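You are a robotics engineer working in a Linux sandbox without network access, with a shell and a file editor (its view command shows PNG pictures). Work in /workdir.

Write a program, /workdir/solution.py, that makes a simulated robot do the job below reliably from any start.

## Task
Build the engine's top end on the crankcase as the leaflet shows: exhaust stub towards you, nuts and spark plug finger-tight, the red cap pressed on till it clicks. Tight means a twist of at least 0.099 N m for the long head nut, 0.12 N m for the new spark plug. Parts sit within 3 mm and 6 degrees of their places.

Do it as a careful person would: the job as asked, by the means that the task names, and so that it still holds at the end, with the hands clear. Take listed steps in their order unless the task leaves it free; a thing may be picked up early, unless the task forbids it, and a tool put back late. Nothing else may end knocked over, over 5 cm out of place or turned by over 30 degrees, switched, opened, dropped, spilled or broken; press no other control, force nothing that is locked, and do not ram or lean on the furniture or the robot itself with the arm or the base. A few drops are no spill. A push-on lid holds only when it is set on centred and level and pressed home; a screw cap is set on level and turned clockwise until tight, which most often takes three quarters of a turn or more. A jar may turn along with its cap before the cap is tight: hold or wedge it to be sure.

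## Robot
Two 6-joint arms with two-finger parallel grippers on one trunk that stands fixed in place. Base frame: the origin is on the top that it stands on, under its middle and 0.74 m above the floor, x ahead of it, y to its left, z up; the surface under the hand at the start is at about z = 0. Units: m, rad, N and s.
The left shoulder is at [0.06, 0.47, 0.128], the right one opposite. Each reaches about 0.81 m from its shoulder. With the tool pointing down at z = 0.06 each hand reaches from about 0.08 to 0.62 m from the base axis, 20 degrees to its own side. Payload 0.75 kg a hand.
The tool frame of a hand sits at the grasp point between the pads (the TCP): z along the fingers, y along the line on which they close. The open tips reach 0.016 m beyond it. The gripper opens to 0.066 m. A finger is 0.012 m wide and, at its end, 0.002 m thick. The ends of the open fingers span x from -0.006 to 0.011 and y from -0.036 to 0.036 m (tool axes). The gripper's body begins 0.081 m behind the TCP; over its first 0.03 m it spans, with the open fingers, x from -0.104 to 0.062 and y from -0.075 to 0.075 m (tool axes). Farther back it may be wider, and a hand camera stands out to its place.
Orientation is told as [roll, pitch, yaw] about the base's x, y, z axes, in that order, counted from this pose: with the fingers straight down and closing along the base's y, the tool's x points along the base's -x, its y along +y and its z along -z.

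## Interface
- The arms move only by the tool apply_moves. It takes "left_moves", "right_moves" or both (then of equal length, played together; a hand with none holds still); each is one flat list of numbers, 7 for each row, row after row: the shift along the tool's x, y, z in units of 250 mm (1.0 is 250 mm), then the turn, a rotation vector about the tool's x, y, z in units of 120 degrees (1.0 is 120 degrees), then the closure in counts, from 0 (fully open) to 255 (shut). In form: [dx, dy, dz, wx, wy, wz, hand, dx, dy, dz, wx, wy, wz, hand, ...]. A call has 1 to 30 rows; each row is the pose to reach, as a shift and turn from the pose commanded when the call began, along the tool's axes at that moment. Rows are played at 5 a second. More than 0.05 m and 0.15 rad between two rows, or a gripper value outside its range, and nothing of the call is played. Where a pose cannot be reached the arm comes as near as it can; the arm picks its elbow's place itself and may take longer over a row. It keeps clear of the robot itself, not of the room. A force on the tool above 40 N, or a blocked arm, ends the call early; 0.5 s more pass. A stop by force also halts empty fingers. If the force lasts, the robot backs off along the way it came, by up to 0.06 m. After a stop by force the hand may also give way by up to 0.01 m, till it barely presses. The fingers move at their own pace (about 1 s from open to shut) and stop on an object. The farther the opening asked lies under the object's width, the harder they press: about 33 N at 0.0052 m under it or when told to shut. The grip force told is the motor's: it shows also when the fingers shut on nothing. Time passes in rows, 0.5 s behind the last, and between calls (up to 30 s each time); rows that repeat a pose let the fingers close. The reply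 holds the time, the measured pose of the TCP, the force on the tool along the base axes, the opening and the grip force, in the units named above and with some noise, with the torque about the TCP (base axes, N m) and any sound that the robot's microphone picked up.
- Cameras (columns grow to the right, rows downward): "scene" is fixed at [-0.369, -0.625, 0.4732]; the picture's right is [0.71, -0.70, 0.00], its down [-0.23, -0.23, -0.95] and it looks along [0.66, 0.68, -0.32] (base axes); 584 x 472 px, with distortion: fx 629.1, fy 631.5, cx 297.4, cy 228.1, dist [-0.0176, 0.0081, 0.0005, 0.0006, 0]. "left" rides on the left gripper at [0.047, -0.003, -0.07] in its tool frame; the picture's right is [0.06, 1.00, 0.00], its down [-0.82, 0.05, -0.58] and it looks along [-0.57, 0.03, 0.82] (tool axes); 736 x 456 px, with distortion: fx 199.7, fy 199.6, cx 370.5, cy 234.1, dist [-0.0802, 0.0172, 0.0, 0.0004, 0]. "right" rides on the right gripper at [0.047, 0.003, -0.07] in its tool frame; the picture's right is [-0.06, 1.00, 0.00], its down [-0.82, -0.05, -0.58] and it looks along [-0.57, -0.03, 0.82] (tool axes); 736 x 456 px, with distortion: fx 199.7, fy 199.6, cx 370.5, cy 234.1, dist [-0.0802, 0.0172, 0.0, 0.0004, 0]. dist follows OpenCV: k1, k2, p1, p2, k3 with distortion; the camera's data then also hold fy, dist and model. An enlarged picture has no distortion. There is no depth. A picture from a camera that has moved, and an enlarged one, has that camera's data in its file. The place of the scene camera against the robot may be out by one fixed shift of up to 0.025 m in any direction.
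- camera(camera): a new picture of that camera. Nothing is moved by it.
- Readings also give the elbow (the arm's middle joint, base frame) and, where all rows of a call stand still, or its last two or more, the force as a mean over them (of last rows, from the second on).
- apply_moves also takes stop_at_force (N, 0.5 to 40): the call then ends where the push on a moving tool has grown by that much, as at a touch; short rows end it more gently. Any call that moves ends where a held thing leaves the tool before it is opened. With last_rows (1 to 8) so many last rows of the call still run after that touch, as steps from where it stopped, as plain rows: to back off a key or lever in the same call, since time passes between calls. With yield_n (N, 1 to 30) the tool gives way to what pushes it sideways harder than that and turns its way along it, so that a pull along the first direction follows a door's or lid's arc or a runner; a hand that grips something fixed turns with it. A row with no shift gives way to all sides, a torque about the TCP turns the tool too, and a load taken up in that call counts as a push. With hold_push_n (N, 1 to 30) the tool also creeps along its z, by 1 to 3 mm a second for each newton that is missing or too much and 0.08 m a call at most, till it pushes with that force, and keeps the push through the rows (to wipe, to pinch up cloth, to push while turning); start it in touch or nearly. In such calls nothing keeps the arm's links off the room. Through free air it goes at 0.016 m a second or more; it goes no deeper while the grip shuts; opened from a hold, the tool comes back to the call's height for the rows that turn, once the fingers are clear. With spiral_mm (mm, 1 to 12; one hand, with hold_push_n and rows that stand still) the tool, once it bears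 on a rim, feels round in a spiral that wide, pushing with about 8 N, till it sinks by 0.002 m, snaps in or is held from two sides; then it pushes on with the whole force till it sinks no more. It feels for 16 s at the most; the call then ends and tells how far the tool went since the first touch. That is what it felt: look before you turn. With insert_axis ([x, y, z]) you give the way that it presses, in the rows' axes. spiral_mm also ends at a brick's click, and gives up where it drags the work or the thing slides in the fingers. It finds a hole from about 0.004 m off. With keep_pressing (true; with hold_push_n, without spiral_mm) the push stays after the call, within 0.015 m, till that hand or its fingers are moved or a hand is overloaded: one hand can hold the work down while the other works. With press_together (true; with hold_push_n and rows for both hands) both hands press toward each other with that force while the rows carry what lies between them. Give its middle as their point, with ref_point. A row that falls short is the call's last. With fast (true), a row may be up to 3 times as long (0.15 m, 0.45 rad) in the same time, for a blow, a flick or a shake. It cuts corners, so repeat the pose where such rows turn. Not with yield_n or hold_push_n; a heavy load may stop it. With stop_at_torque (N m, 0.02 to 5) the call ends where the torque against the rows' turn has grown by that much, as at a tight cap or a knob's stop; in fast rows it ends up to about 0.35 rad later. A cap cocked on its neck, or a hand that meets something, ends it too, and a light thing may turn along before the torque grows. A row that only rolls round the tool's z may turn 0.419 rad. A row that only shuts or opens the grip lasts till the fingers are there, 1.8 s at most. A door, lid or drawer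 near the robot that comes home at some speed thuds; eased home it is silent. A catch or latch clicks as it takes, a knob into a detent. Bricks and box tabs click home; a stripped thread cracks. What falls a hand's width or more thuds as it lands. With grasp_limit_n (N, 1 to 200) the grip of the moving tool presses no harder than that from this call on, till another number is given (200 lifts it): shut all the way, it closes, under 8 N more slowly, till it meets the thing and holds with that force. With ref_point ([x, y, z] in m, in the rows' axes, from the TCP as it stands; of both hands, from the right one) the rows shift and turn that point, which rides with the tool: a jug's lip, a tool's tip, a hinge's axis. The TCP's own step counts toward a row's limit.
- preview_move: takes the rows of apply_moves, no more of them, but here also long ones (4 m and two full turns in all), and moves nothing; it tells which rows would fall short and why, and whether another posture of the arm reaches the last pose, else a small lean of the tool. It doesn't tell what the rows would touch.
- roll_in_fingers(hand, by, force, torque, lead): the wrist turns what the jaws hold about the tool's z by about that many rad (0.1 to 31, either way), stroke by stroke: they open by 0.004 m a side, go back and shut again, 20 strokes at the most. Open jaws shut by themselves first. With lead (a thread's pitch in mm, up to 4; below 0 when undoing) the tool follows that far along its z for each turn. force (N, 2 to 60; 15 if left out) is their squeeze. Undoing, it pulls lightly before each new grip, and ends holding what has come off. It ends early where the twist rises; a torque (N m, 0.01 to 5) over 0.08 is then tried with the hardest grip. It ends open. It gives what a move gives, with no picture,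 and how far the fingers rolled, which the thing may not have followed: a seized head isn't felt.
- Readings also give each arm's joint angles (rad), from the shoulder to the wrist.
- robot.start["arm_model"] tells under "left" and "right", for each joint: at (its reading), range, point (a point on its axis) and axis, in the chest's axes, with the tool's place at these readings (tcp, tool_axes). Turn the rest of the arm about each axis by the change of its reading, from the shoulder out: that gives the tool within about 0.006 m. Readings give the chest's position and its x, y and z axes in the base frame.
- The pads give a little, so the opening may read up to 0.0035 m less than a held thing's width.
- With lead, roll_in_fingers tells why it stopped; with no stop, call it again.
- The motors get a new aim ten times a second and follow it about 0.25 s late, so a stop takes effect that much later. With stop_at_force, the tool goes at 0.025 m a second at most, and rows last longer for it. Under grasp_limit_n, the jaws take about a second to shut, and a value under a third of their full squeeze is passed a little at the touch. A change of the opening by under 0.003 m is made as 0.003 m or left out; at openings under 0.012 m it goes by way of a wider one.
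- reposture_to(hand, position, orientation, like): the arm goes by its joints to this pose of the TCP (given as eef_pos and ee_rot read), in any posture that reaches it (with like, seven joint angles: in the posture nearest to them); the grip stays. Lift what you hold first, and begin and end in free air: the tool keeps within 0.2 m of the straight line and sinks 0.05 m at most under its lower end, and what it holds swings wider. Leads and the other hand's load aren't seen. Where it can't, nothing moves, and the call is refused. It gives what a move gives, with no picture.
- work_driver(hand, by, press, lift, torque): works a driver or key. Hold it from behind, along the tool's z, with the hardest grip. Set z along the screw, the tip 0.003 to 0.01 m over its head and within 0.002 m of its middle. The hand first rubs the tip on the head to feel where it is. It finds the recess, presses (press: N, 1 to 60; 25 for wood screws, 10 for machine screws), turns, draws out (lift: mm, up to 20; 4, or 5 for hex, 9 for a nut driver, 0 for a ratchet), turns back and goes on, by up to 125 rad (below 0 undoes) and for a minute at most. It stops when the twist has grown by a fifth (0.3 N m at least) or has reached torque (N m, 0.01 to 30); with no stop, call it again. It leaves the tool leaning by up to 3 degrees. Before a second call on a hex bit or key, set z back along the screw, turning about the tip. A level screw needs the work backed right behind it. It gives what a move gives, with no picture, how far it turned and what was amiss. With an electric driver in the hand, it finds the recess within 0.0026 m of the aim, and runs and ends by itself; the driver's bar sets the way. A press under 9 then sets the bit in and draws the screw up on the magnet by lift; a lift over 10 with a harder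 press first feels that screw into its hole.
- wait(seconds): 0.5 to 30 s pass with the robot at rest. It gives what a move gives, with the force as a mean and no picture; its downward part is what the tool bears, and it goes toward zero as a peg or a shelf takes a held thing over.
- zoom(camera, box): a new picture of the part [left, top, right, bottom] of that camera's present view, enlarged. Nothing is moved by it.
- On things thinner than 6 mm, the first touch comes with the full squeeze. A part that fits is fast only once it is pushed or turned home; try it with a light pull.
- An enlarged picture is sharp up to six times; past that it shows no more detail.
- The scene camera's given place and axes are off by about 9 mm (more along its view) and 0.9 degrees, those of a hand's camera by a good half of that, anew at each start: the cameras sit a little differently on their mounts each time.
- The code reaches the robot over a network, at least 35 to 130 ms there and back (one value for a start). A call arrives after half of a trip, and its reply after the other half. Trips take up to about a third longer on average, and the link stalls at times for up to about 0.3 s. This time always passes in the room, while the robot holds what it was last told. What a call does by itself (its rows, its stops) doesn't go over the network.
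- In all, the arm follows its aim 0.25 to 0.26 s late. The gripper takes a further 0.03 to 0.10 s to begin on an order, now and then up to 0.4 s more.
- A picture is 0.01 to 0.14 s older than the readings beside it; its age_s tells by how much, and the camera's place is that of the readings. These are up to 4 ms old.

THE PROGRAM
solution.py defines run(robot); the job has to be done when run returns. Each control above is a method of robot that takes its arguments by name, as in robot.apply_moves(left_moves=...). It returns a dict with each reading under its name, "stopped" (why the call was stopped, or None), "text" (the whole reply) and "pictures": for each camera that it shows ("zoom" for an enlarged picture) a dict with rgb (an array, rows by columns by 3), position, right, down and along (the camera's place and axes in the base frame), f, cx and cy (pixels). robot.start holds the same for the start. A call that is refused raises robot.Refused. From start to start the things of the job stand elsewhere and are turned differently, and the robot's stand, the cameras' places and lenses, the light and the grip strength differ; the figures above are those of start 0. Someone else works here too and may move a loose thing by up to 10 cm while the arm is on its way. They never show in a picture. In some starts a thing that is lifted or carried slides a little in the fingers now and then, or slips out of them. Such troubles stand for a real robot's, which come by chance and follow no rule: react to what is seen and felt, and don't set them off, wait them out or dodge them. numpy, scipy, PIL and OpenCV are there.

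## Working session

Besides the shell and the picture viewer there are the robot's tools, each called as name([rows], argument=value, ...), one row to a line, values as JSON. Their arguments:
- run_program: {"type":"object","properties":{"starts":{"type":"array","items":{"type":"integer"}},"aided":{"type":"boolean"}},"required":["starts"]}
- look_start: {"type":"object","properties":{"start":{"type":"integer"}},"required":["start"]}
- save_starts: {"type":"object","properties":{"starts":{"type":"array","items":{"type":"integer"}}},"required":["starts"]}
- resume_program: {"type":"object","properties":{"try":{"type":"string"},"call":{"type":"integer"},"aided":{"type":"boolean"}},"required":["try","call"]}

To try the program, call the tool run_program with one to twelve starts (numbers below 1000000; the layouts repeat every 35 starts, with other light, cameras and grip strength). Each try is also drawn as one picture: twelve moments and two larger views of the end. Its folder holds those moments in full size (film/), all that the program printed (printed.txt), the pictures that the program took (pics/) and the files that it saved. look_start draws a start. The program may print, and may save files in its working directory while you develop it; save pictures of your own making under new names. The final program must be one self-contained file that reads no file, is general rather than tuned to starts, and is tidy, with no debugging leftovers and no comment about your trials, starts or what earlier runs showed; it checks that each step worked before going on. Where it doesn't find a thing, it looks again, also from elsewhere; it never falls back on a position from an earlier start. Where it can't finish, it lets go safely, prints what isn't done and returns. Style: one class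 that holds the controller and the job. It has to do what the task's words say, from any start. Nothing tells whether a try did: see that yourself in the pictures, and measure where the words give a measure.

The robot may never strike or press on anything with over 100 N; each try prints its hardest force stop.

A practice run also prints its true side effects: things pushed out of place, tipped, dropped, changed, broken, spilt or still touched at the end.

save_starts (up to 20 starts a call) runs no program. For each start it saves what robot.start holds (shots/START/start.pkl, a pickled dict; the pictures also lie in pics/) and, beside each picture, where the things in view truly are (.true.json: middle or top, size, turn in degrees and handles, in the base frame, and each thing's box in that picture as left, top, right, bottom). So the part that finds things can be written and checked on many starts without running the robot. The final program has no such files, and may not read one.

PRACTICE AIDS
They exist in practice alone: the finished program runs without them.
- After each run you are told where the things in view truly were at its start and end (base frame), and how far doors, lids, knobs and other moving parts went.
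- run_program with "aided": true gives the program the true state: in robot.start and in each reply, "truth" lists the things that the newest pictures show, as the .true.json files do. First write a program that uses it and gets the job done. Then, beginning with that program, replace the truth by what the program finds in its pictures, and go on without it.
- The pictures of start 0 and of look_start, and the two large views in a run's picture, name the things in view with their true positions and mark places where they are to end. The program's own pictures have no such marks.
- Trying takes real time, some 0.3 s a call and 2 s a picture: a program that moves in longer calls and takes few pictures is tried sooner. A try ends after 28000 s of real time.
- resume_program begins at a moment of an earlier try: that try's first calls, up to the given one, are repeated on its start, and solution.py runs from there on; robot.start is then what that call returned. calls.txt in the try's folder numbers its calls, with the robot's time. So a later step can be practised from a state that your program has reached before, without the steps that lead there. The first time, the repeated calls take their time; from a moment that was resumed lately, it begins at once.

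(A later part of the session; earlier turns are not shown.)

```bash
cd /workdir; ls; wc -l src/*.py; cat build.sh; cat dev.py
```

```text
__pycache__
agg.py
an1.py
an10.py
an11.py
an12.py
an13.py
an14.py
an15.py
an16.py
an17.py
an18.py
an19.py
an2.py
an20.py
an21.py
an22.py
an23.py
an24.py
an25.py
an26.py
an27.py
an28.py
an29.py
an3.py
an30.py
an31.py
an32.py
an33.py
an34.py
an35.py
an36.py
an37.py
an38.py
an4.py
an40.py
an41.py
an42.py
an43.py
an44.py
an45.py
an46.py
an47.py
an48.py
an49.py
an5.py
an50.py
an6.py
an7.py
an8.py
an9.py
ba.py
build.sh
cal.py
core.py
dev.py
dlib.py
e1.py
e2.py
e3.py
e4.py
e5.py
ed.py
lay.py
lg.sh
mont.py
off.py
pics
runs
sfm.py
sh.py
shots
solution.py
src
start0
t0.py
v
   157 src/a_head.py
   237 src/b_shapes.py
   159 src/c_arm.py
   150 src/d_calib.py
    81 src/e_sight.py
   345 src/f_chart.py
   205 src/g_move.py
   243 src/h_hand.py
   330 src/i_job.py
  1907 total
#!/bin/bash
cd /workdir; cat src/*.py > core.py
"""dev harness: logs calls/pictures, saves state for resume"""
import os; os.environ.setdefault('OMP_NUM_THREADS','1'); os.environ.setdefault('OPENBLAS_NUM_THREADS','1')
import pickle,time,copy,glob,traceback,numpy as np,cv2
cv2.setNumThreads(1)
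from core import *
np.set_printoptions(precision=4,suppress=True,linewidth=200,legacy='1.25')
class Tap:
    def __init__(s,robot,base=0): s.r=robot;s.start=robot.start;s.Refused=robot.Refused;s.calls=[];s.n=base;s.f=open('calls_full.txt','w')
    def __getattr__(s,name):
        fn=getattr(s.r,name)
        def call(**k):
            s.n+=1;r=fn(**k)
            s.calls.append(dict(name=name,n=s.n,args=k,reply={x:y for x,y in r.items() if x!='pictures'}))
            extra=[l for l in r['text'].split('\n') if not l.startswith(('left_','right_','chest','t:','left joints','right joints'))]
            if name not in('camera','zoom'): print(s.n,name,{x:y for x,y in k.items() if not x.endswith('_moves')},r.get('t'),extra,file=s.f,flush=True)
            return r
        return call
class Dev(EngineBuilder):
    def __init__(s,robot,state=None):
        s.logf=open('log.txt','w');s.t0=time.time();s.npic=0;s.tag='';os.makedirs('p',exist_ok=True)
        tap=Tap(robot)
        if state:
            d=pickle.load(open(state,'rb'));tap.n=d.pop('n');s.__dict__.update(d);s.robot=tap
            if 't' in robot.start: s.reading=robot.start
            if not hasattr(s,'things'):
                s.things=[thing("mast", frame())] + [thing("arm base", frame(shoulder_of(hand) * [1, 1, 0])) for hand in SIDE]
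                for a in s.arms.values(): a.grip=None;a.lag=np.zeros((2,6))
            for t in s.things+[x for a in s.arms.values() for x in (a.held,a.grip) if x is not None]:
                if t.kind in SHAPES: t.shape=SHAPES[t.kind]
            s.resumed=True
        else: super().__init__(tap)
    def note(s,*a): print('[%d p%d]'%(s.robot.n,s.npic),*a,file=s.logf,flush=True)
    def picture(s,hand,box=None):
        p=super().picture(hand,box);s.npic+=1;p.id=s.npic;p.tag=s.tag;p.call=s.robot.n;p.tool=s.tool(hand);p.toldtool=s.told_pose(hand)
        m=copy.copy(p);m.rgb=None;pickle.dump(m,open('p/%04d.pkl'%s.npic,'wb'));return p
    def show(s,p,items):
        os.makedirs('o',exist_ok=True);cv2.imwrite('o/%04d.jpg'%p.id,label(overlay(s,p,items,[o for o in s.near(items[0],p) if not(o.fixed and items[0].kind=='studs')]),'%d %s'%(p.id,items[0].kind))[...,::-1])
    def checkpoint(s,name):
        d={k:v for k,v in s.__dict__.items() if k not in('robot','logf','t0','npic','tag')};d['n']=s.robot.n
        d['reading']={k:v for k,v in s.reading.items() if k!='pictures'}
        pickle.dump(d,open('state_%s.pkl'%name,'wb'));s.note('CHECKPOINT',name,'call',s.robot.n)
    def done(s): pickle.dump(s.robot.calls,open('calls.pkl','wb'));s.note('done')
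def pics(run,ids=None):
    """logged pictures of a run, by id"""
    F=sorted([f for f in glob.glob(f'/workdir/runs/{run}/pics/*.png')],key=lambda f:int(f.split('/')[-1].split('_')[0]))
    M=sorted(glob.glob(f'/workdir/runs/{run}/p/*.pkl'));F=[f for f in F if '/000_' not in f and 'scene' not in f];F=F[max(0,len(F)-len(M)):];out={}
    for i,(f,m) in enumerate(zip(F,M),1):
        if ids is None or i in ids:
            p=pickle.load(open(m,'rb'));p.rgb=cv2.imread(f)[...,::-1].copy();p.file=f;out[i]=p
    return out
class Off(EngineBuilder):
    """offline object from a checkpoint"""
    def __init__(s,run,name):
        s.__dict__.update(pickle.load(open(f'/workdir/runs/{run}/state_{name}.pkl','rb')))
    def note(s,*a): print(*a)
def grid(ims,cols,out,scale=1):
    h=max(i.shape[0] for i in ims);w=max(i.shape[1] for i in ims);M=np.zeros((h*((len(ims)+cols-1)//cols),w*cols,3),'u1')
    for k,i in enumerate(ims): M[k//cols*h:k//cols*h+i.shape[0],k%cols*w:k%cols*w+i.shape[1]]=i if i.ndim==3 else i[...,None]
    if scale!=1: M=cv2.resize(M,None,fx=scale,fy=scale,interpolation=cv2.INTER_AREA if scale<1 else cv2.INTER_CUBIC)
    cv2.imwrite(out,M[...,::-1])
def label(im,t):
    im=im.copy();cv2.putText(im,str(t),(4,18),0,.6,(0,0,0),3);cv2.putText(im,str(t),(4,18),0,.6,(255,255,0),1);return im
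def view_pose(b,hand,eye,target,down=0.0):
    """tool pose with the camera at eye, target along tool z (tilted by down)"""
    eye=np.array(eye,float);z=unit(np.array(target)-eye);best=None;q0=b.told_joints(hand)
    for r in np.radians(np.arange(0,360,10)):
        x=unit(np.cross([0.01,1,0.02],z));R=np.c_[x,np.cross(z,x),z]@about_z(r)@about_y(down)
        T=frame(eye-R@b.arms[hand].mount[:3,3],R);q=joints_at(hand,T)
        bad=np.linalg.norm(tool_at(hand,q)[:3,3]-T[:3,3])*1000+100*np.maximum(0,np.maximum(q-JOINT_HIGH,JOINT_LOW-q)).sum()
        low=min(carry(T,[[-.104,.04,-.09],[-.104,-.04,-.09],[.062,0,-.09],[0,.075,-.09],[0,-.075,-.09],[0,0,.016]])[:,2])
        c=bad+.05*abs(q[5])+50*max(0,.05-low)
        if best is None or c<best[0]: best=(c,T)
    return best
def ray(p,uv):
    d=np.array([(uv[0]-p.cx)/p.fx,(uv[1]-p.cy)/p.fy,1.])
    if p.dist is not None: d[:2]=cv2.undistortPoints(np.array([[uv]],float),np.array([[p.fx,0,p.cx],[0,p.fy,p.cy],[0,0,1]]),np.array(p.dist,float))[0,0]
    return p.pose[:3,3],unit(p.pose[:3,:3]@d)
def tri(obs):
    A=0;B=0;R=[ray(p,uv) for p,uv in obs]
    for o,d in R: M=np.eye(3)-np.outer(d,d);A=A+M;B=B+M@o
    X=np.linalg.solve(A,B);return X,np.array([1e3*np.linalg.norm(np.cross(X-o,d)) for o,d in R]).round(2)
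def rect(p,T,half,ppm=6,step=10):
    """picture warped on the xy plane of T; half in mm (x right, y up), grid every step mm"""
    hx,hy=(half,half) if np.isscalar(half) else half
    x,y=np.meshgrid(np.arange(-hx*ppm,hx*ppm+1)/ppm,np.arange(hy*ppm,-hy*ppm-1,-1)/ppm)
    im=sample(p.rgb,project(p,carry(T,np.stack([x,y,0*x],-1)*MM)));o=im.copy()
    for v in range(-(hx//step)*step,hx+1,step): cv2.line(o,(int((v+hx)*ppm),0),(int((v+hx)*ppm),9999),(0,255,255) if v else (255,0,255),1);cv2.putText(im,str(v),(int((v+hx)*ppm)+1,10),0,.35,(255,255,0),1)
    for v in range(-(hy//step)*step,hy+1,step): cv2.line(o,(0,int((hy-v)*ppm)),(9999,int((hy-v)*ppm)),(0,255,255) if v else (255,0,255),1);cv2.putText(im,str(v),(0,int((hy-v)*ppm)-1),0,.35,(255,255,0),1)
    return cv2.addWeighted(im,.65,o,.35,0)
def surveyed(run):
    b=Off(run,'calib');S=list(pics(run,range(1,31)).values())
    for p,T in zip(S,pickle.load(open(f'/workdir/runs/{run}/poses.pkl','rb'))):
        p.pose=T;p.fingers=fingers_of(b.true_tool(p.hand,p.joints),.066)
    return b,S
def overlay(b,p,items,others=(),zoom=1,crop=None):
    im=cv2.resize(p.rgb,None,fx=zoom,fy=zoom,interpolation=cv2.INTER_CUBIC);U=[]
    for it in items:
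        uv=(project(p,b.visible_edges(it,p,[o for o in others if o is not it],.001)[0])+.5)*zoom-.5;U.append(uv)
        for u in uv: cv2.circle(im,tuple((u*16).round().astype(int)),22,(255,0,255),-1,cv2.LINE_AA,4)
    U=np.concatenate(U)
    if crop and len(U):
        c=(U.min(0)+U.max(0))/2;h=max(np.ptp(U,axis=0).max()*.65,20);k=crop/2/h
        im=cv2.warpAffine(im,np.array([[k,0,crop/2-k*c[0]],[0,k,crop/2-k*c[1]]]),(crop,crop),flags=cv2.INTER_LINEAR)
    return im

def sheet(run,ids,cols=3,scale=.6,out='/workdir/v/a.png'):
    P=pics(run,ids);ims=[]
    for i in ids:
        f=f'/workdir/runs/{run}/o/%04d.jpg'%i
        if os.path.exists(f): ims.append(cv2.imread(f)[...,::-1])
        elif i in P: ims.append(label(P[i].rgb,i))
    grid(ims,cols,out,scale)
def inspected(s):
    run=f'021_start{s}';b=Off(run,'calib');P=list(pics(run,range(31,60)).values());T,b.arms,b.things=pickle.load(open(f'/workdir/v/adj{s}.pkl','rb'))
    for p,t in zip(P,T): p.pose=t;p.fingers=fingers_of(b.true_tool(p.hand,p.joints),.066)
    for t in b.things: t.shape=SHAPES[t.kind]
    b.engine=b.things[-1];return b,P
```

```bash
cd /workdir; cat src/a_head.py src/b_shapes.py src/c_arm.py
```

```text
"""Builds the top end of a two-stroke engine on its crankcase with two arms."""
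from types import SimpleNamespace as Record

import cv2
import numpy as np
import scipy.sparse.linalg
from scipy import sparse
from scipy.spatial.transform import Rotation

MM = 0.001
UP = np.array([0.0, 0.0, 1.0])
POINT_DOWN = np.diag([-1.0, 1.0, -1.0])
SIDE = {"left": 1.0, "right": -1.0}
BENCH_AREA = (-0.06, 0.68, -0.50, 0.60)
STEEL_TINT = np.array([0.21, 0.14])
OTHER = {"left": "right", "right": "left"}

# The arm: link lengths, joint ranges and the slack that friction leaves in each joint.
UPPER_ARM = np.array([0.06, 0.0, 0.3])
FOREARM = 0.3
HAND = 0.2
JOINT_LOW = np.array([-3.0, -1.75, 0.42, -2.95, 0.2, -2.97])
JOINT_HIGH = np.array([3.0, 1.18, 3.0, 2.95, 2.16, 2.97])
JOINT_BAND = np.array([[-4, -2, -15, -4.5, -7, -5], [3.5, 10, 7, 3.5, 6, 6]]) * MM
JOINT_BAND_BY_OUTREACH = np.array([[0, -0.092, 0, 0, 0, 0], [0, -0.035, 0, 0, 0, 0]])
JOINT_STIFFNESS = np.array([130, 263, 350, 68, 250, 20])
EASY_ELBOW = 0.85
STROKE = 2.8
WRIST_FRICTION = 0.08
FULL_OPENING = 0.066
TRAVEL_GAP = 0.012
TRAVEL_FLOOR = 0.07
# How far an arm may differ from its drawing: joint offsets, camera mount, sag, shift and tilt of its base.
ERROR_SPREAD = np.array([0.03] * 6 + [0.006] * 3 + [0.009] * 3 + [0.004] * 3 + [0.002] * 3 + [0.006] * 2)


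class Trouble(Exception):
    """A step did not work out."""


def unit(v):
    v = np.asarray(v, float)
    return v / np.maximum(np.linalg.norm(v, axis=-1, keepdims=True), 1e-12)


def turn(vector):
    return cv2.Rodrigues(np.asarray(vector, float))[0]


def turn_of(matrix):
    return Rotation.from_matrix(matrix).as_rotvec()


def about_y(angle):
    c, s = np.cos(angle), np.sin(angle)
    return np.array([[c, 0, s], [0, 1.0, 0], [-s, 0, c]])


def about_z(angle):
    c, s = np.cos(angle), np.sin(angle)
    return np.array([[c, -s, 0], [s, c, 0], [0, 0, 1.0]])


def frame(position=(0, 0, 0), axes=None):
    pose = np.eye(4)
    pose[:3, 3] = position
    if axes is not None:
        pose[:3, :3] = axes
    return pose


def inverse(pose):
    return frame(-pose[:3, :3].T @ pose[:3, 3], pose[:3, :3].T)


def carry(pose, points):
    """Points given in the frame `pose`, told in the frame that `pose` is given in."""
    return np.asarray(points) @ pose[:3, :3].T + pose[:3, 3]


def nudged(pose, step):
    """The pose shifted by step[:3] and turned about its own origin by step[3:], in outer axes."""
    return frame(pose[:3, 3] + step[:3], turn(step[3:]) @ pose[:3, :3])


def shifted(pose, shift):
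    return frame(pose[:3, 3] + shift, pose[:3, :3])


def levelled(pose):
    return frame(pose[:3, 3], about_z(np.arctan2(pose[1, 0], pose[0, 0])))


def step_between(start, end):
    return np.r_[end[:3, 3] - start[:3, 3], turn_of(end[:3, :3] @ start[:3, :3].T)]


def freedom(shifts, turns, axes=np.eye(3)):
    """How far a pose may be off, as columns of steps: millimetres along the axes, degrees about them."""
    return np.kron(np.eye(2), axes) * np.r_[np.array(shifts) * MM, np.radians(turns)]


def shoulder_of(hand):
    return np.array([0.06, 0.47 * SIDE[hand], 0.128])


def linkage(hand, q):
    """The tool's pose, the elbow and the wrist at the joint angles q."""
    upper = about_z(q[0]) @ about_y(q[1])
    elbow = shoulder_of(hand) + upper @ UPPER_ARM
    fore = upper @ about_y(q[2])
    wrist = elbow + fore[:, 2] * FOREARM
    axes = fore @ about_z(q[3]) @ about_y(q[4]) @ about_z(q[5])
    return frame(wrist + axes[:, 2] * HAND, axes), elbow, wrist


def tool_at(hand, q):
    return linkage(hand, q)[0]


def joints_at(hand, pose):
    """Joint angles for a tool pose, elbow up; beyond reach, the arm is stretched towards it."""
    w = pose[:3, 3] - pose[:3, 2] * HAND - shoulder_of(hand)
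    upper, crook = np.linalg.norm(UPPER_ARM), np.arctan2(UPPER_ARM[0], UPPER_ARM[2])
    bend = np.arccos(np.clip((w @ w - upper ** 2 - FOREARM ** 2) / (2 * upper * FOREARM), -1, 1))
    heading = np.arctan2(w[1], w[0])
    lean = (np.arctan2(np.hypot(w[0], w[1]), w[2]) - crook
            - np.arctan2(FOREARM * np.sin(bend), upper + FOREARM * np.cos(bend)))
    rest = (about_z(heading) @ about_y(lean + bend + crook)).T @ pose[:3, :3]
    return np.array([heading, lean, bend + crook, np.arctan2(rest[1, 2], rest[0, 2]),
                     np.arccos(np.clip(rest[2, 2], -1, 1)), np.arctan2(rest[2, 1], -rest[2, 0])])


def project(picture, points):
    """Pixels at which points of the base frame show in a picture."""
    local = (points - picture.pose[:3, 3]) @ picture.pose[:3, :3]
    depth = np.maximum(local[..., 2], 1e-3)
    u, v = local[..., 0] / depth, local[..., 1] / depth
    if picture.dist is not None:
        k1, k2, p1, p2, _ = picture.dist
        r2 = np.minimum(u * u + v * v, 1e3)
        radial = 1 + k1 * r2 + k2 * r2 * r2
        u, v = (u * radial + 2 * p1 * u * v + p2 * (r2 + 2 * u * u),
                v * radial + p1 * (r2 + 2 * v * v) + 2 * p2 * u * v)
    return np.stack([u * picture.fx + picture.cx, v * picture.fy + picture.cy], -1)


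def sample(image, pixels, border=cv2.BORDER_CONSTANT):
    pixels = np.clip(pixels, -1e4, 1e4).astype(np.float32)
    return cv2.remap(image, pixels[..., 0], pixels[..., 1], cv2.INTER_LINEAR, borderMode=border)


def peak_offset(before, peak, after):
    """Where between three samples a parabola through them peaks."""
    return 0.5 * (before - after) / np.minimum(before - 2 * peak + after, -1e-9)


# ---- the things of the job as convex solids and visible edges, drawn in millimetres ----

BEARINGS = np.radians(np.arange(0, 360, 15))
FACE_NORMALS = np.r_[np.c_[np.cos(BEARINGS), np.sin(BEARINGS), 0 * BEARINGS], [UP, -UP]]


def polygon(corners, spacing=2.5):
    corners = np.asarray(corners, float)
    return np.concatenate([np.linspace(a, b, max(1, round(np.linalg.norm(b - a) / spacing)), endpoint=False)
                           for a, b in zip(corners, np.roll(corners, -1, 0))])


def circle(radius, x=0, y=0):
    angles = np.linspace(0, 2 * np.pi, max(24, int(2.5 * radius)), endpoint=False)
    return np.c_[x + radius * np.cos(angles), y + radius * np.sin(angles)]


def hexagon(across_flats, turned=0, spacing=1.5):
    return polygon(circle(across_flats / np.sqrt(3))[turned // 15::4], spacing)


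def oblong(half_x, half_y, corner=0.0, x=0, y=0):
    arcs = [np.array([np.cos(a), np.sin(a)]) * corner + [sx * (half_x - corner), sy * (half_y - corner)]
            for k, (sx, sy) in enumerate([(1, 1), (-1, 1), (-1, -1), (1, -1)])
            for a in (k + np.linspace(0, 1, 7 if corner else 1)) * np.pi / 2]
    return polygon(arcs) + [x, y]


def prism(outline, bottom, top):
    return np.concatenate([np.c_[outline, np.full(len(outline), z)] for z in (bottom, top)])


def rim(outline, z):
    """Edge points round an outline; each row is a place, a direction and a radius of rounding."""
    ahead = np.roll(outline, -1, 0)
    flat = np.zeros((len(outline), 1))
    return np.c_[(outline + ahead) / 2, flat + z, unit(ahead - outline), flat, flat]


def line(start, end, radius=0.0, spacing=2.0):
    start, end = np.array(start, float), np.array(end, float)
    count = max(2, round(np.linalg.norm(end - start) / spacing))
    places = start + (np.arange(count)[:, None] + 0.5) / count * (end - start)
    return np.c_[places, np.tile([*unit(end - start), radius], (count, 1))]


def flanks(radius, bottom, top, x=0, y=0, spacing=1.0):
    """The two silhouette lines of an upright cylinder."""
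    return np.concatenate([line([x, y, bottom], [x, y, top], r, spacing) for r in (radius, -radius)])


def hexagon_edges(across_flats, bottom, top, turned=0):
    return np.concatenate([rim(hexagon(across_flats, turned), z) for z in (bottom, top)]
                          + [line([*corner, bottom], [*corner, top], spacing=1.5) for corner in hexagon(across_flats, turned, 100)])


def shape(solids, edges=(), normals=FACE_NORMALS):
    solids = [solid * MM for solid in solids]
    points = np.concatenate(solids)
    middle = (points.min(0) + points.max(0)) / 2
    return Record(solids=solids, normals=normals, offsets=np.array([(solid @ normals.T).max(0) for solid in solids]),
                  edges=np.concatenate([np.zeros((0, 7)), *edges]) * [MM, MM, MM, 1, 1, 1, MM],
                  points=points, middle=middle, radius=np.linalg.norm(points - middle, axis=1).max(), height=points[:, 2].max())


STUDS = [(-28, 28), (28, -28), (28, 28), (-28, -28)]
DOWEL_STUDS = STUDS[:2]
PEGS = [(-28.5, y) for y in (-66, -22, 22, 66)]
DECK, PISTON_TOP, STUD_TOP = 68.0, 117.0, 173.5


def bands(inner, bottom, top):
    """The solids of the cylinder's square section round a bore."""
    half, middle = (38 - inner) / 2, (38 + inner) / 2
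    outlines = [oblong(38, half, half, 0, side * middle) for side in (-1, 1)]
    outlines += [oblong(half, 38, half, side * middle, 0) for side in (-1, 1)] + [circle(11, 0.88 * x, 0.88 * y) for x, y in STUDS]
    return [prism(outline, bottom, top) for outline in outlines]


def gasket_shape():
    return shape(bands(21, 0, 2), [rim(oblong(38, 38, 10), 2), rim(circle(21), 2)] + [rim(circle(5.2, *at), 2) for at in STUDS])


SHAPES = {
    "crankcase": shape(
        [prism(oblong(55, 77), 0, 8), prism(oblong(41, 41, 8), 8, DECK), prism(oblong(28, 48), 8, 58),
         prism(oblong(14, 58), 8, 46), prism(oblong(7, 73), 8, 40), prism(circle(20), 74, PISTON_TOP - 2.5)]
        + [prism(circle(3, *at), DECK, STUD_TOP - 1.2) for at in STUDS]
        + [prism(circle(5.5, x, y), 8, 12) for x in (-45, 45) for y in (-67, 67)],
        [rim(oblong(55, 77), 8)[::2], rim(oblong(41, 41, 8), DECK), rim(circle(20), PISTON_TOP - 2.5),
         rim(circle(17.5), PISTON_TOP)]
        + [rim(circle(5.1, *at), DECK) for at in DOWEL_STUDS]
        + [flanks(3, DECK + 10, STUD_TOP - 15, *at, spacing=4) for at in STUDS]
        + [flanks(2.85, STUD_TOP - 14, STUD_TOP - 2, *at) for at in STUDS]
        + [rim(circle(r, *at), z) for at in STUDS for r, z in ((1.8, STUD_TOP), (2.9, STUD_TOP - 1.2))]),
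    "studs": shape(
        [prism(circle(3, *at), STUD_TOP - 36, STUD_TOP - 1.2) for at in STUDS],
        [flanks(3, STUD_TOP - 36, STUD_TOP - 15, *at, spacing=2) for at in STUDS]
        + [flanks(2.85, STUD_TOP - 14, STUD_TOP - 2, *at) for at in STUDS]
        + [rim(circle(r, *at), z) for at in STUDS for r, z in ((1.8, STUD_TOP), (2.9, STUD_TOP - 1.2))]),
    "board": shape(
        [prism(oblong(102, 86), 0, 9), prism(circle(13, 76.5, 44), 9, 26)]
        + [prism(circle(6, *at), 9, 19) for at in PEGS] + [prism(circle(2.6, *at), 19, 24) for at in PEGS]
        + [prism(circle(2.6, x, y), 9, 19) for x in (-81, 21) for _, y in PEGS],
        [rim(oblong(102, 86), 9)[::3], rim(circle(13, 76.5, 44), 26), rim(circle(7.5, 76.5, 44), 25)]
        + [rim(circle(2.6, x, y), 19)[::3] for x in (-81, 21) for _, y in PEGS]),
    "leaflet": shape([np.array([(x, y, z) for z in range(0, 261, 52) for x in (z * 150 / 260 - 97, 97) for y in range(-213, 214, 71)])],
                     [rim(oblong(95, 210), 0)[::3]], normals=np.r_[FACE_NORMALS, [unit([-260, 0, 150])]]),
    "mast": shape([prism(circle(55), 0, 100), prism(circle(45), 100, 900)]),
    "arm base": shape([prism(circle(112), 0, 25), prism(circle(85), 25, 170)]),
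    "holder": shape([prism(oblong(41, 18), 0, 6)] + [prism(oblong(41, 3, 0, 0, y), 6, 15) for y in (-15, 15)],
                    [rim(oblong(41, 3, 0, 0, y), 15) for y in (-15, 15)]),
    "base gasket": gasket_shape(),
    "head gasket": gasket_shape(),
    "barrel": shape(
        [prism(oblong(38, 38, 10), 0, 66.5), prism(oblong(41, 41, 10), 10, 60), *bands(24, 66.5, 70)]
        + [prism(oblong(16, y, 0, -55, 0), 38 - z, 38 + z) for y, z in ((12.5, 4), (9, 9), (4, 12.5))],
        [rim(oblong(38, 38, 10), 70), rim(circle(24), 70), rim(circle(20.5), 67)]
        + [rim(circle(5.1 if at in DOWEL_STUDS else 3.6, *at), 70) for at in STUDS]
        + [line([-44, 0, 38], [-70, 0, 38], r, 1.0) for r in (13.5, -13.5)]),
    "head": shape(
        [prism(oblong(42, 42, 10), 0, 12), prism(oblong(42, 15), 12, 30), prism(oblong(16, 41), 12, 17)]
        + [prism(circle(8.5, *at), 12, 18.5) for at in STUDS],
        [rim(oblong(42, 42, 10), 12), rim(circle(15.5), 30), rim(circle(8.3), 30)]
        + [rim(circle(r, *at), 18.5) for at in STUDS for r in (3.6, 8.5)]
        + [line([17 * s, y + d, 30], [42 * s, y + d, 30], spacing=4) for s in (-1, 1)
           for y in range(-14, 15, 7) for d in (-1.1, 1.1)]),
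    "dowel": shape([prism(circle(5), 0.8, 13.2)],
                   [rim(circle(5), 0.8), rim(circle(5), 13.2), rim(circle(3.4), 14), rim(circle(3.4), 0), flanks(5, 1, 13)]),
    "washer": shape([prism(circle(8), 0, 3)], [rim(circle(8), 0), rim(circle(8), 3), rim(circle(3.5), 3)]),
    "nut": shape([prism(hexagon(13), 0, 24)], [hexagon_edges(13, 0, 24), rim(circle(3.2), 0), rim(circle(3.2), 24)]),
    "plug": shape(
        [prism(circle(6.8), 0, 13.5), prism(circle(9.3), 13.5, 22), prism(hexagon(20.4, 30), 22, 30), prism(circle(5.5), 30, 61),
         prism(circle(3), 61, 68.2)],
        [flanks(6.8, 2, 13), flanks(9.3, 14, 21), rim(circle(9.3), 13.5), hexagon_edges(20.4, 22, 30, 30), flanks(5.5, 31, 61),
         rim(circle(5.5), 61), flanks(3, 61, 68), rim(circle(3), 68.2), rim(circle(2.2), 69)]),
    "cap": shape([prism(circle(10), 0, 38), np.r_[prism(circle(9.5), 38, 38), prism(circle(6.5), 50, 50)]],
                 [flanks(9.8, 0, 38, spacing=1.5), rim(circle(10), 0), rim(circle(6.5), 50), flanks(8.7, 40, 43), flanks(7.2, 46, 49)]),
}


# The large things: the height and the heights' range of the edges to seek from above, and the turns that look alike there.
LARGE = {"crankcase": (8, 0, 2), "leaflet": (0, 0, 2), "board": (9, 0, 2), "barrel": (70, 3, 4), "head": (21, 10, 2),
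         "base gasket": (2, 0, 4), "head gasket": (2, 0, 4)}
# The loose things in the order in which they are sought, and how many there are.
STOCK = {"board": 1, "barrel": 1, "head": 1, "head gasket": 1, "base gasket": 1, "cap": 1, "plug": 1, "washer": 4, "nut": 4,
         "dowel": 4}


# Where the fingers take the round things: the height on the thing, how far beyond the TCP, and the width there.
RODS = {"dowel": (10, 12, 10), "washer": (1.5, 13.5, 16), "nut": (17.5, 10, 13), "plug": (42, 10, 11), "cap": (25, 9, 20)}
HEXAGONS = {"nut": RODS["nut"], "plug": (26.5, 11, 21)}
SLANTS = (0, -15, 15, -35, 35, -45, 45, -55, 55)
# How each part goes on: its turns that are alike, the fingers' slants on it, the height at which it meets the engine,
# and how far below that it surely is on.
FITTINGS = {kind: Record(alike=alike, tilts=tilts, entry=entry, enough=enough) for kind, alike, tilts, entry, enough in [
    ("dowel", 24, SLANTS[:3], STUD_TOP, 4.5), ("base gasket", 4, SLANTS[:3], STUD_TOP, 4.5),
    ("barrel", 1, (0, -10, 10, -18, 18), STUD_TOP, 4.5), ("head gasket", 4, SLANTS[:3], STUD_TOP, 4.5),
    ("head", 2, SLANTS[:3], STUD_TOP, 4.5), ("washer", 24, SLANTS[:5], STUD_TOP, 4.5), ("nut", 12, SLANTS[:1], STUD_TOP, 3),
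    ("plug", 12, SLANTS[:1], 171, 3), ("cap", 24, SLANTS, 227.5, 12)]}
# The opening and the forces with which the fingertips press a part home.
PRESSINGS = {"dowel": (6, (18, 25, 32)), "barrel": (56, (15, 28)), "head": (21, (15, 28)), "cap": (0, (22, 30, 38))}
TORQUES = {"nut": 0.099, "plug": 0.12}
# The leaflet's steps: the part, its seat in the crankcase's frame, and how far above that the fingers leave it.
STEPS = ([("dowel", (*at, DECK - 7), 39) for at in DOWEL_STUDS] + [("base gasket", (0, 0, DECK), 55), ("barrel", (0, 0, 69.5), 0)]
         + [("dowel", (*at, 132.5), 14) for at in DOWEL_STUDS] + [("head gasket", (0, 0, 139.3), 5), ("head", (0, 0, 141.3), 0)]
         + [("washer", (*at, 159.3), 5) for at in STUDS] + [("nut", (*at, 162.3), 0) for at in STUDS]
         + [("plug", (0, 0, 158.7), 0), ("cap", (0, 0, 197.7), 0)])


def finger_section(back):
    """The least and the greatest x, and the y beyond the pad, of a finger so many millimetres behind its tip."""
    wedge = min(back, 60)
    return -0.5 - 0.49 * wedge, 7.5 + 0.38 * wedge, 0.1 * wedge, 2 + 0.46 * wedge


def finger_shape():
    corners = np.array([(x, y, 16 - back) for back in (0, 60, 90)
                        for x in finger_section(back)[:2] for y in finger_section(back)[2:]])
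    normals = unit([(-1, 0, 0.49), (1, 0, 0.38), (0, -1, -0.1), (0, 1, 0.46), (0, 0, 1), (0, 0, -1), (1, 0, 0), (0, 1, 0)])
    return shape([corners], normals=normals)


def hand_balls():
    """Balls (x, y, z, radius) that cover one finger, and the rest of the hand."""
    finger = []
    for back in (0, 4, 9, 15, 22, 30, 39, 49, 60, 72, 84):
        x0, x1, y0, y1 = finger_section(back)
        finger += [(x, y, 16 - back, 0.04 * back)
                   for x, y in polygon([(x0, y0), (x1, y0), (x1, y1), (x0, y1)], 4 + back / 8)]
    body = [(x, y, -86, 17) for x in (-10, 10) for y in range(-70, 71, 14)]
    body += [(x, y, z, 26) for x in (-100, -75) for y in (-12, 12) for z in (-116, -122)]
    body += [(48, 0, -82, 16), (32, 0, -88, 14), (-45, 0, -120, 22)] + [(0, 0, z, 48) for z in range(-130, -221, -30)]
    return np.array(finger) * MM, np.array(body) * MM


FINGER = finger_shape()
FINGER_BALLS, BODY_BALLS = hand_balls()


def thing(kind, pose, form=None, fixed=False):
    return Record(kind=kind, pose=pose, shape=form or SHAPES[kind], fixed=fixed, support=0.0, merit=0.0)


def is_upright(item):
    return item.pose[2, 2] > 0.7


def turned_about(pose, count):
    return [pose @ frame(axes=about_z(2 * np.pi * k / count)) for k in range(count)]


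def middle_of(item):
    return carry(item.pose, item.shape.middle)


def distance_to(item, points):
    """About how far the points lie outside a thing; never more than in truth."""
    heights = carry(inverse(item.pose), points) @ item.shape.normals.T
    return np.min([(heights - offsets).max(-1) for offsets in item.shape.offsets], 0)


def hidden_by(item, eye, points, growth=-0.3 * MM):
    """Which points the thing hides from the eye."""
    local = inverse(item.pose)
    room = item.shape.offsets + growth - carry(local, eye) @ item.shape.normals.T
    rates = ((points - eye) @ local[:3, :3].T @ item.shape.normals.T)[:, None]
    times = room / np.where(np.abs(rates) < 1e-9, 1e-9, rates)
    entry, leave = np.where(rates <= -1e-9, times, 0).max(-1), np.where(rates > -1e-9, times, 1).min(-1)
    return (entry < leave).any(-1)


def fingers_of(tool, opening):
    mirror = np.diag([1.0, -1.0, 1.0, 1.0])
    return [thing("finger", tool @ side @ frame([0, opening / 2, 0]), FINGER) for side in (np.eye(4), mirror)]


class EngineBuilder:
    """The controller of the two arms and the job that they do."""

    def __init__(self, robot):
        self.robot = robot
        self.reading = robot.start
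        self.arms = {}
        for hand in SIDE:
            told = self.told_pose(hand)
            shot = robot.start["pictures"][hand]
            self.arms[hand] = Record(aim=told, closure=0, errors=np.zeros(len(ERROR_SPREAD)), held=None, grip=None,
                                     lag=np.zeros((2, 6)), lens=self.lens_of(shot),
                                     mount=inverse(told) @ self.told_camera(shot))
        self.things = [thing("mast", frame(), fixed=True)]
        self.things += [thing("arm base", frame(shoulder_of(hand) * [1, 1, 0]), fixed=True) for hand in SIDE]
        self.engine = None
        self.spares = []
        self.heard = ""
        self.dice = np.random.default_rng(0)

    def note(self, *words):
        pass

    # ---- readings and the arms' own errors ----

    def told_pose(self, hand):
        axes = Rotation.from_euler("xyz", self.reading[hand + "_ee_rot"]).as_matrix() @ POINT_DOWN
        return frame(self.reading[hand + "_eef_pos"], axes)

    @staticmethod
    def told_camera(shot):
        axes = np.array([shot["right"], shot["down"], shot["along"]], float).T
        return frame(shot["position"], Rotation.from_matrix(axes).as_matrix())

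    @staticmethod
    def joint_signs(hand):
        return np.array([-SIDE[hand], 1, 1, -SIDE[hand], 1, -SIDE[hand]])

    def told_joints(self, hand):
        return np.delete(self.reading[hand + "_joint angles"], 2) * self.joint_signs(hand)

    def joint_errors(self, hand, q, errors=None):
        """What the joints truly stand off their readings: fixed offsets, and sag under the arm's weight."""
        errors = self.arms[hand].errors if errors is None else errors
        pose, elbow, wrist = linkage(hand, q)
        out = np.array([np.cos(q[0]), np.sin(q[0]), 0])
        bend = np.zeros(6)
        bend[1] = errors[12] * ((wrist - shoulder_of(hand)) @ out - 0.4) / 0.4
        bend[2] = errors[13] * ((wrist - elbow) @ out - 0.28) / 0.28
        bend[4] = errors[14] * (about_z(q[0]) @ about_y(q[1] + q[2]) @ about_z(q[3]))[:, 1] @ np.cross(UP, pose[:3, 2])
        return errors[:6] + bend

    def footing(self, hand, errors=None):
        """How the arm's base is shifted and tilted."""
        errors = self.arms[hand].errors if errors is None else errors
        return frame(shoulder_of(hand) + errors[15:18], turn([*errors[18:20], 0])) @ frame(-shoulder_of(hand))

    def true_tool(self, hand, q, errors=None):
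        return self.footing(hand, errors) @ tool_at(hand, q + self.joint_errors(hand, q, errors))

    def true_camera(self, hand, q, errors=None):
        errors = self.arms[hand].errors if errors is None else errors
        return self.true_tool(hand, q, errors) @ nudged(self.arms[hand].mount, errors[6:12])

    def tool(self, hand):
        """Where the tool truly is."""
        return self.true_tool(hand, self.told_joints(hand))

    def joints_for(self, hand, pose):
        """The joint readings at which the tool truly has this pose."""
        q = joints_at(hand, inverse(self.footing(hand)) @ pose)
        return q - self.joint_errors(hand, q - self.arms[hand].errors[:6])

    # ---- moving ----

    def order(self, control, **arguments):
        self.reading = control(**arguments)
        self.heard += str(self.reading.get("heard") or "")

    def play(self, hand, path, **options):
        """Plays joint readings as rows; tells why the arm was stopped, or None."""
        arm = self.arms[hand]
        poses = [tool_at(hand, q) for q in path]
        for first in range(0, len(poses), 30):
            rows = []
            for pose in poses[first:first + 30]:
                step = inverse(arm.aim) @ pose
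                rows += [*step[:3, 3] / 0.25, *turn_of(step[:3, :3]) / np.radians(120), arm.closure]
            self.order(self.robot.apply_moves, **{hand + "_moves": [float(v) for v in rows]}, **options)
            arm.aim = pose
            if self.reading["stopped"]:
                arm.aim = tool_at(hand, self.aim_for(hand, self.told_joints(hand), 0))
                self.note("stopped", hand, self.reading["stopped"])
                return self.reading["stopped"]
            if "out of reach" in self.reading["text"]:
                self.note("OUT OF REACH", path[-1])
                self.anchor(hand, self.aim_for(hand, self.told_joints(hand), 0))
                return "out of reach"
        return None

    def anchor(self, hand, q):
        """Sends an arm to joint readings in absolute terms, so that its commanded pose is known again."""
        pose = tool_at(hand, q)
        like = np.insert(q * self.joint_signs(hand), 2, 0.0)
        angles = Rotation.from_matrix(pose[:3, :3] @ POINT_DOWN).as_euler("xyz")
        self.order(self.robot.reposture_to, hand=hand, position=pose[:3, 3].tolist(), orientation=angles.tolist(), like=like.tolist())
        self.arms[hand].aim = pose

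    def rows_along(self, hand, corners, pace=1.0):
        """Joint readings from the present aim through the corners, spaced so that each makes one row."""
        last = joints_at(hand, self.arms[hand].aim)
        rows = []
        for corner in corners:
            count = 1
            while True:
                leg = [last + (corner - last) * k / count for k in range(count + 1)]
                poses = [tool_at(hand, q) for q in leg]
                steps = np.array([step_between(a, b) for a, b in zip(poses, poses[1:])])
                excess = max(np.linalg.norm(steps[:, :3], axis=1).max() / 0.046,
                             np.linalg.norm(steps[:, 3:], axis=1).max() / 0.14,
                             np.abs(corner - last).max() / count / 0.2) / pace
                if excess <= 1:
                    break
                count = max(count + 1, int(count * excess))
            rows += leg[1:]
            last = corner
        return rows

    # ---- pictures ----

    @staticmethod
    def lens_of(shot):
        height, width = np.shape(shot["rgb"])[:2]
        return dict(fx=shot["f"], fy=shot.get("fy", shot["f"]), cx=shot["cx"], cy=shot["cy"], dist=shot.get("dist"),
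                    size=np.array([width, height]))

    def picture(self, hand, box=None):
        if box is None:
            shot = self.robot.camera(camera=hand)["pictures"][hand]
        else:
            shot = self.robot.zoom(camera=hand, box=[int(round(v)) for v in box])["pictures"]["zoom"]
        q = self.told_joints(hand)
        return Record(rgb=np.asarray(shot["rgb"], np.uint8), hand=hand, joints=q, pose=self.true_camera(hand, q),
                      fingers=fingers_of(self.tool(hand), self.opening(hand) + 4 * MM * (self.arms[hand].held is not None)),
                      **self.lens_of(shot))

    def view(self, hand, q=None):
        """What a hand's camera would see at the joint readings q, or sees now."""
        return Record(pose=self.true_camera(hand, self.told_joints(hand) if q is None else q), **self.arms[hand].lens)

    def close_up(self, hand, points, margin):
        """An enlarged picture that shows the points and a margin round them."""
        view = self.view(hand)
        pixels = project(view, np.reshape(points, (-1, 1, 3)) + margin * np.r_[view.pose[:3, :2].T, -view.pose[:3, :2].T])
        pixels = np.clip(pixels.reshape(-1, 2), 0, view.size)
        share = np.clip((np.ptp(pixels, axis=0) / view.size).max(), 1 / 6, 1)
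        corner = np.clip((pixels.min(0) + pixels.max(0)) / 2 - share * view.size / 2, 0, (1 - share) * view.size)
        return self.picture(hand, [*corner, *(corner + share * view.size)])
```

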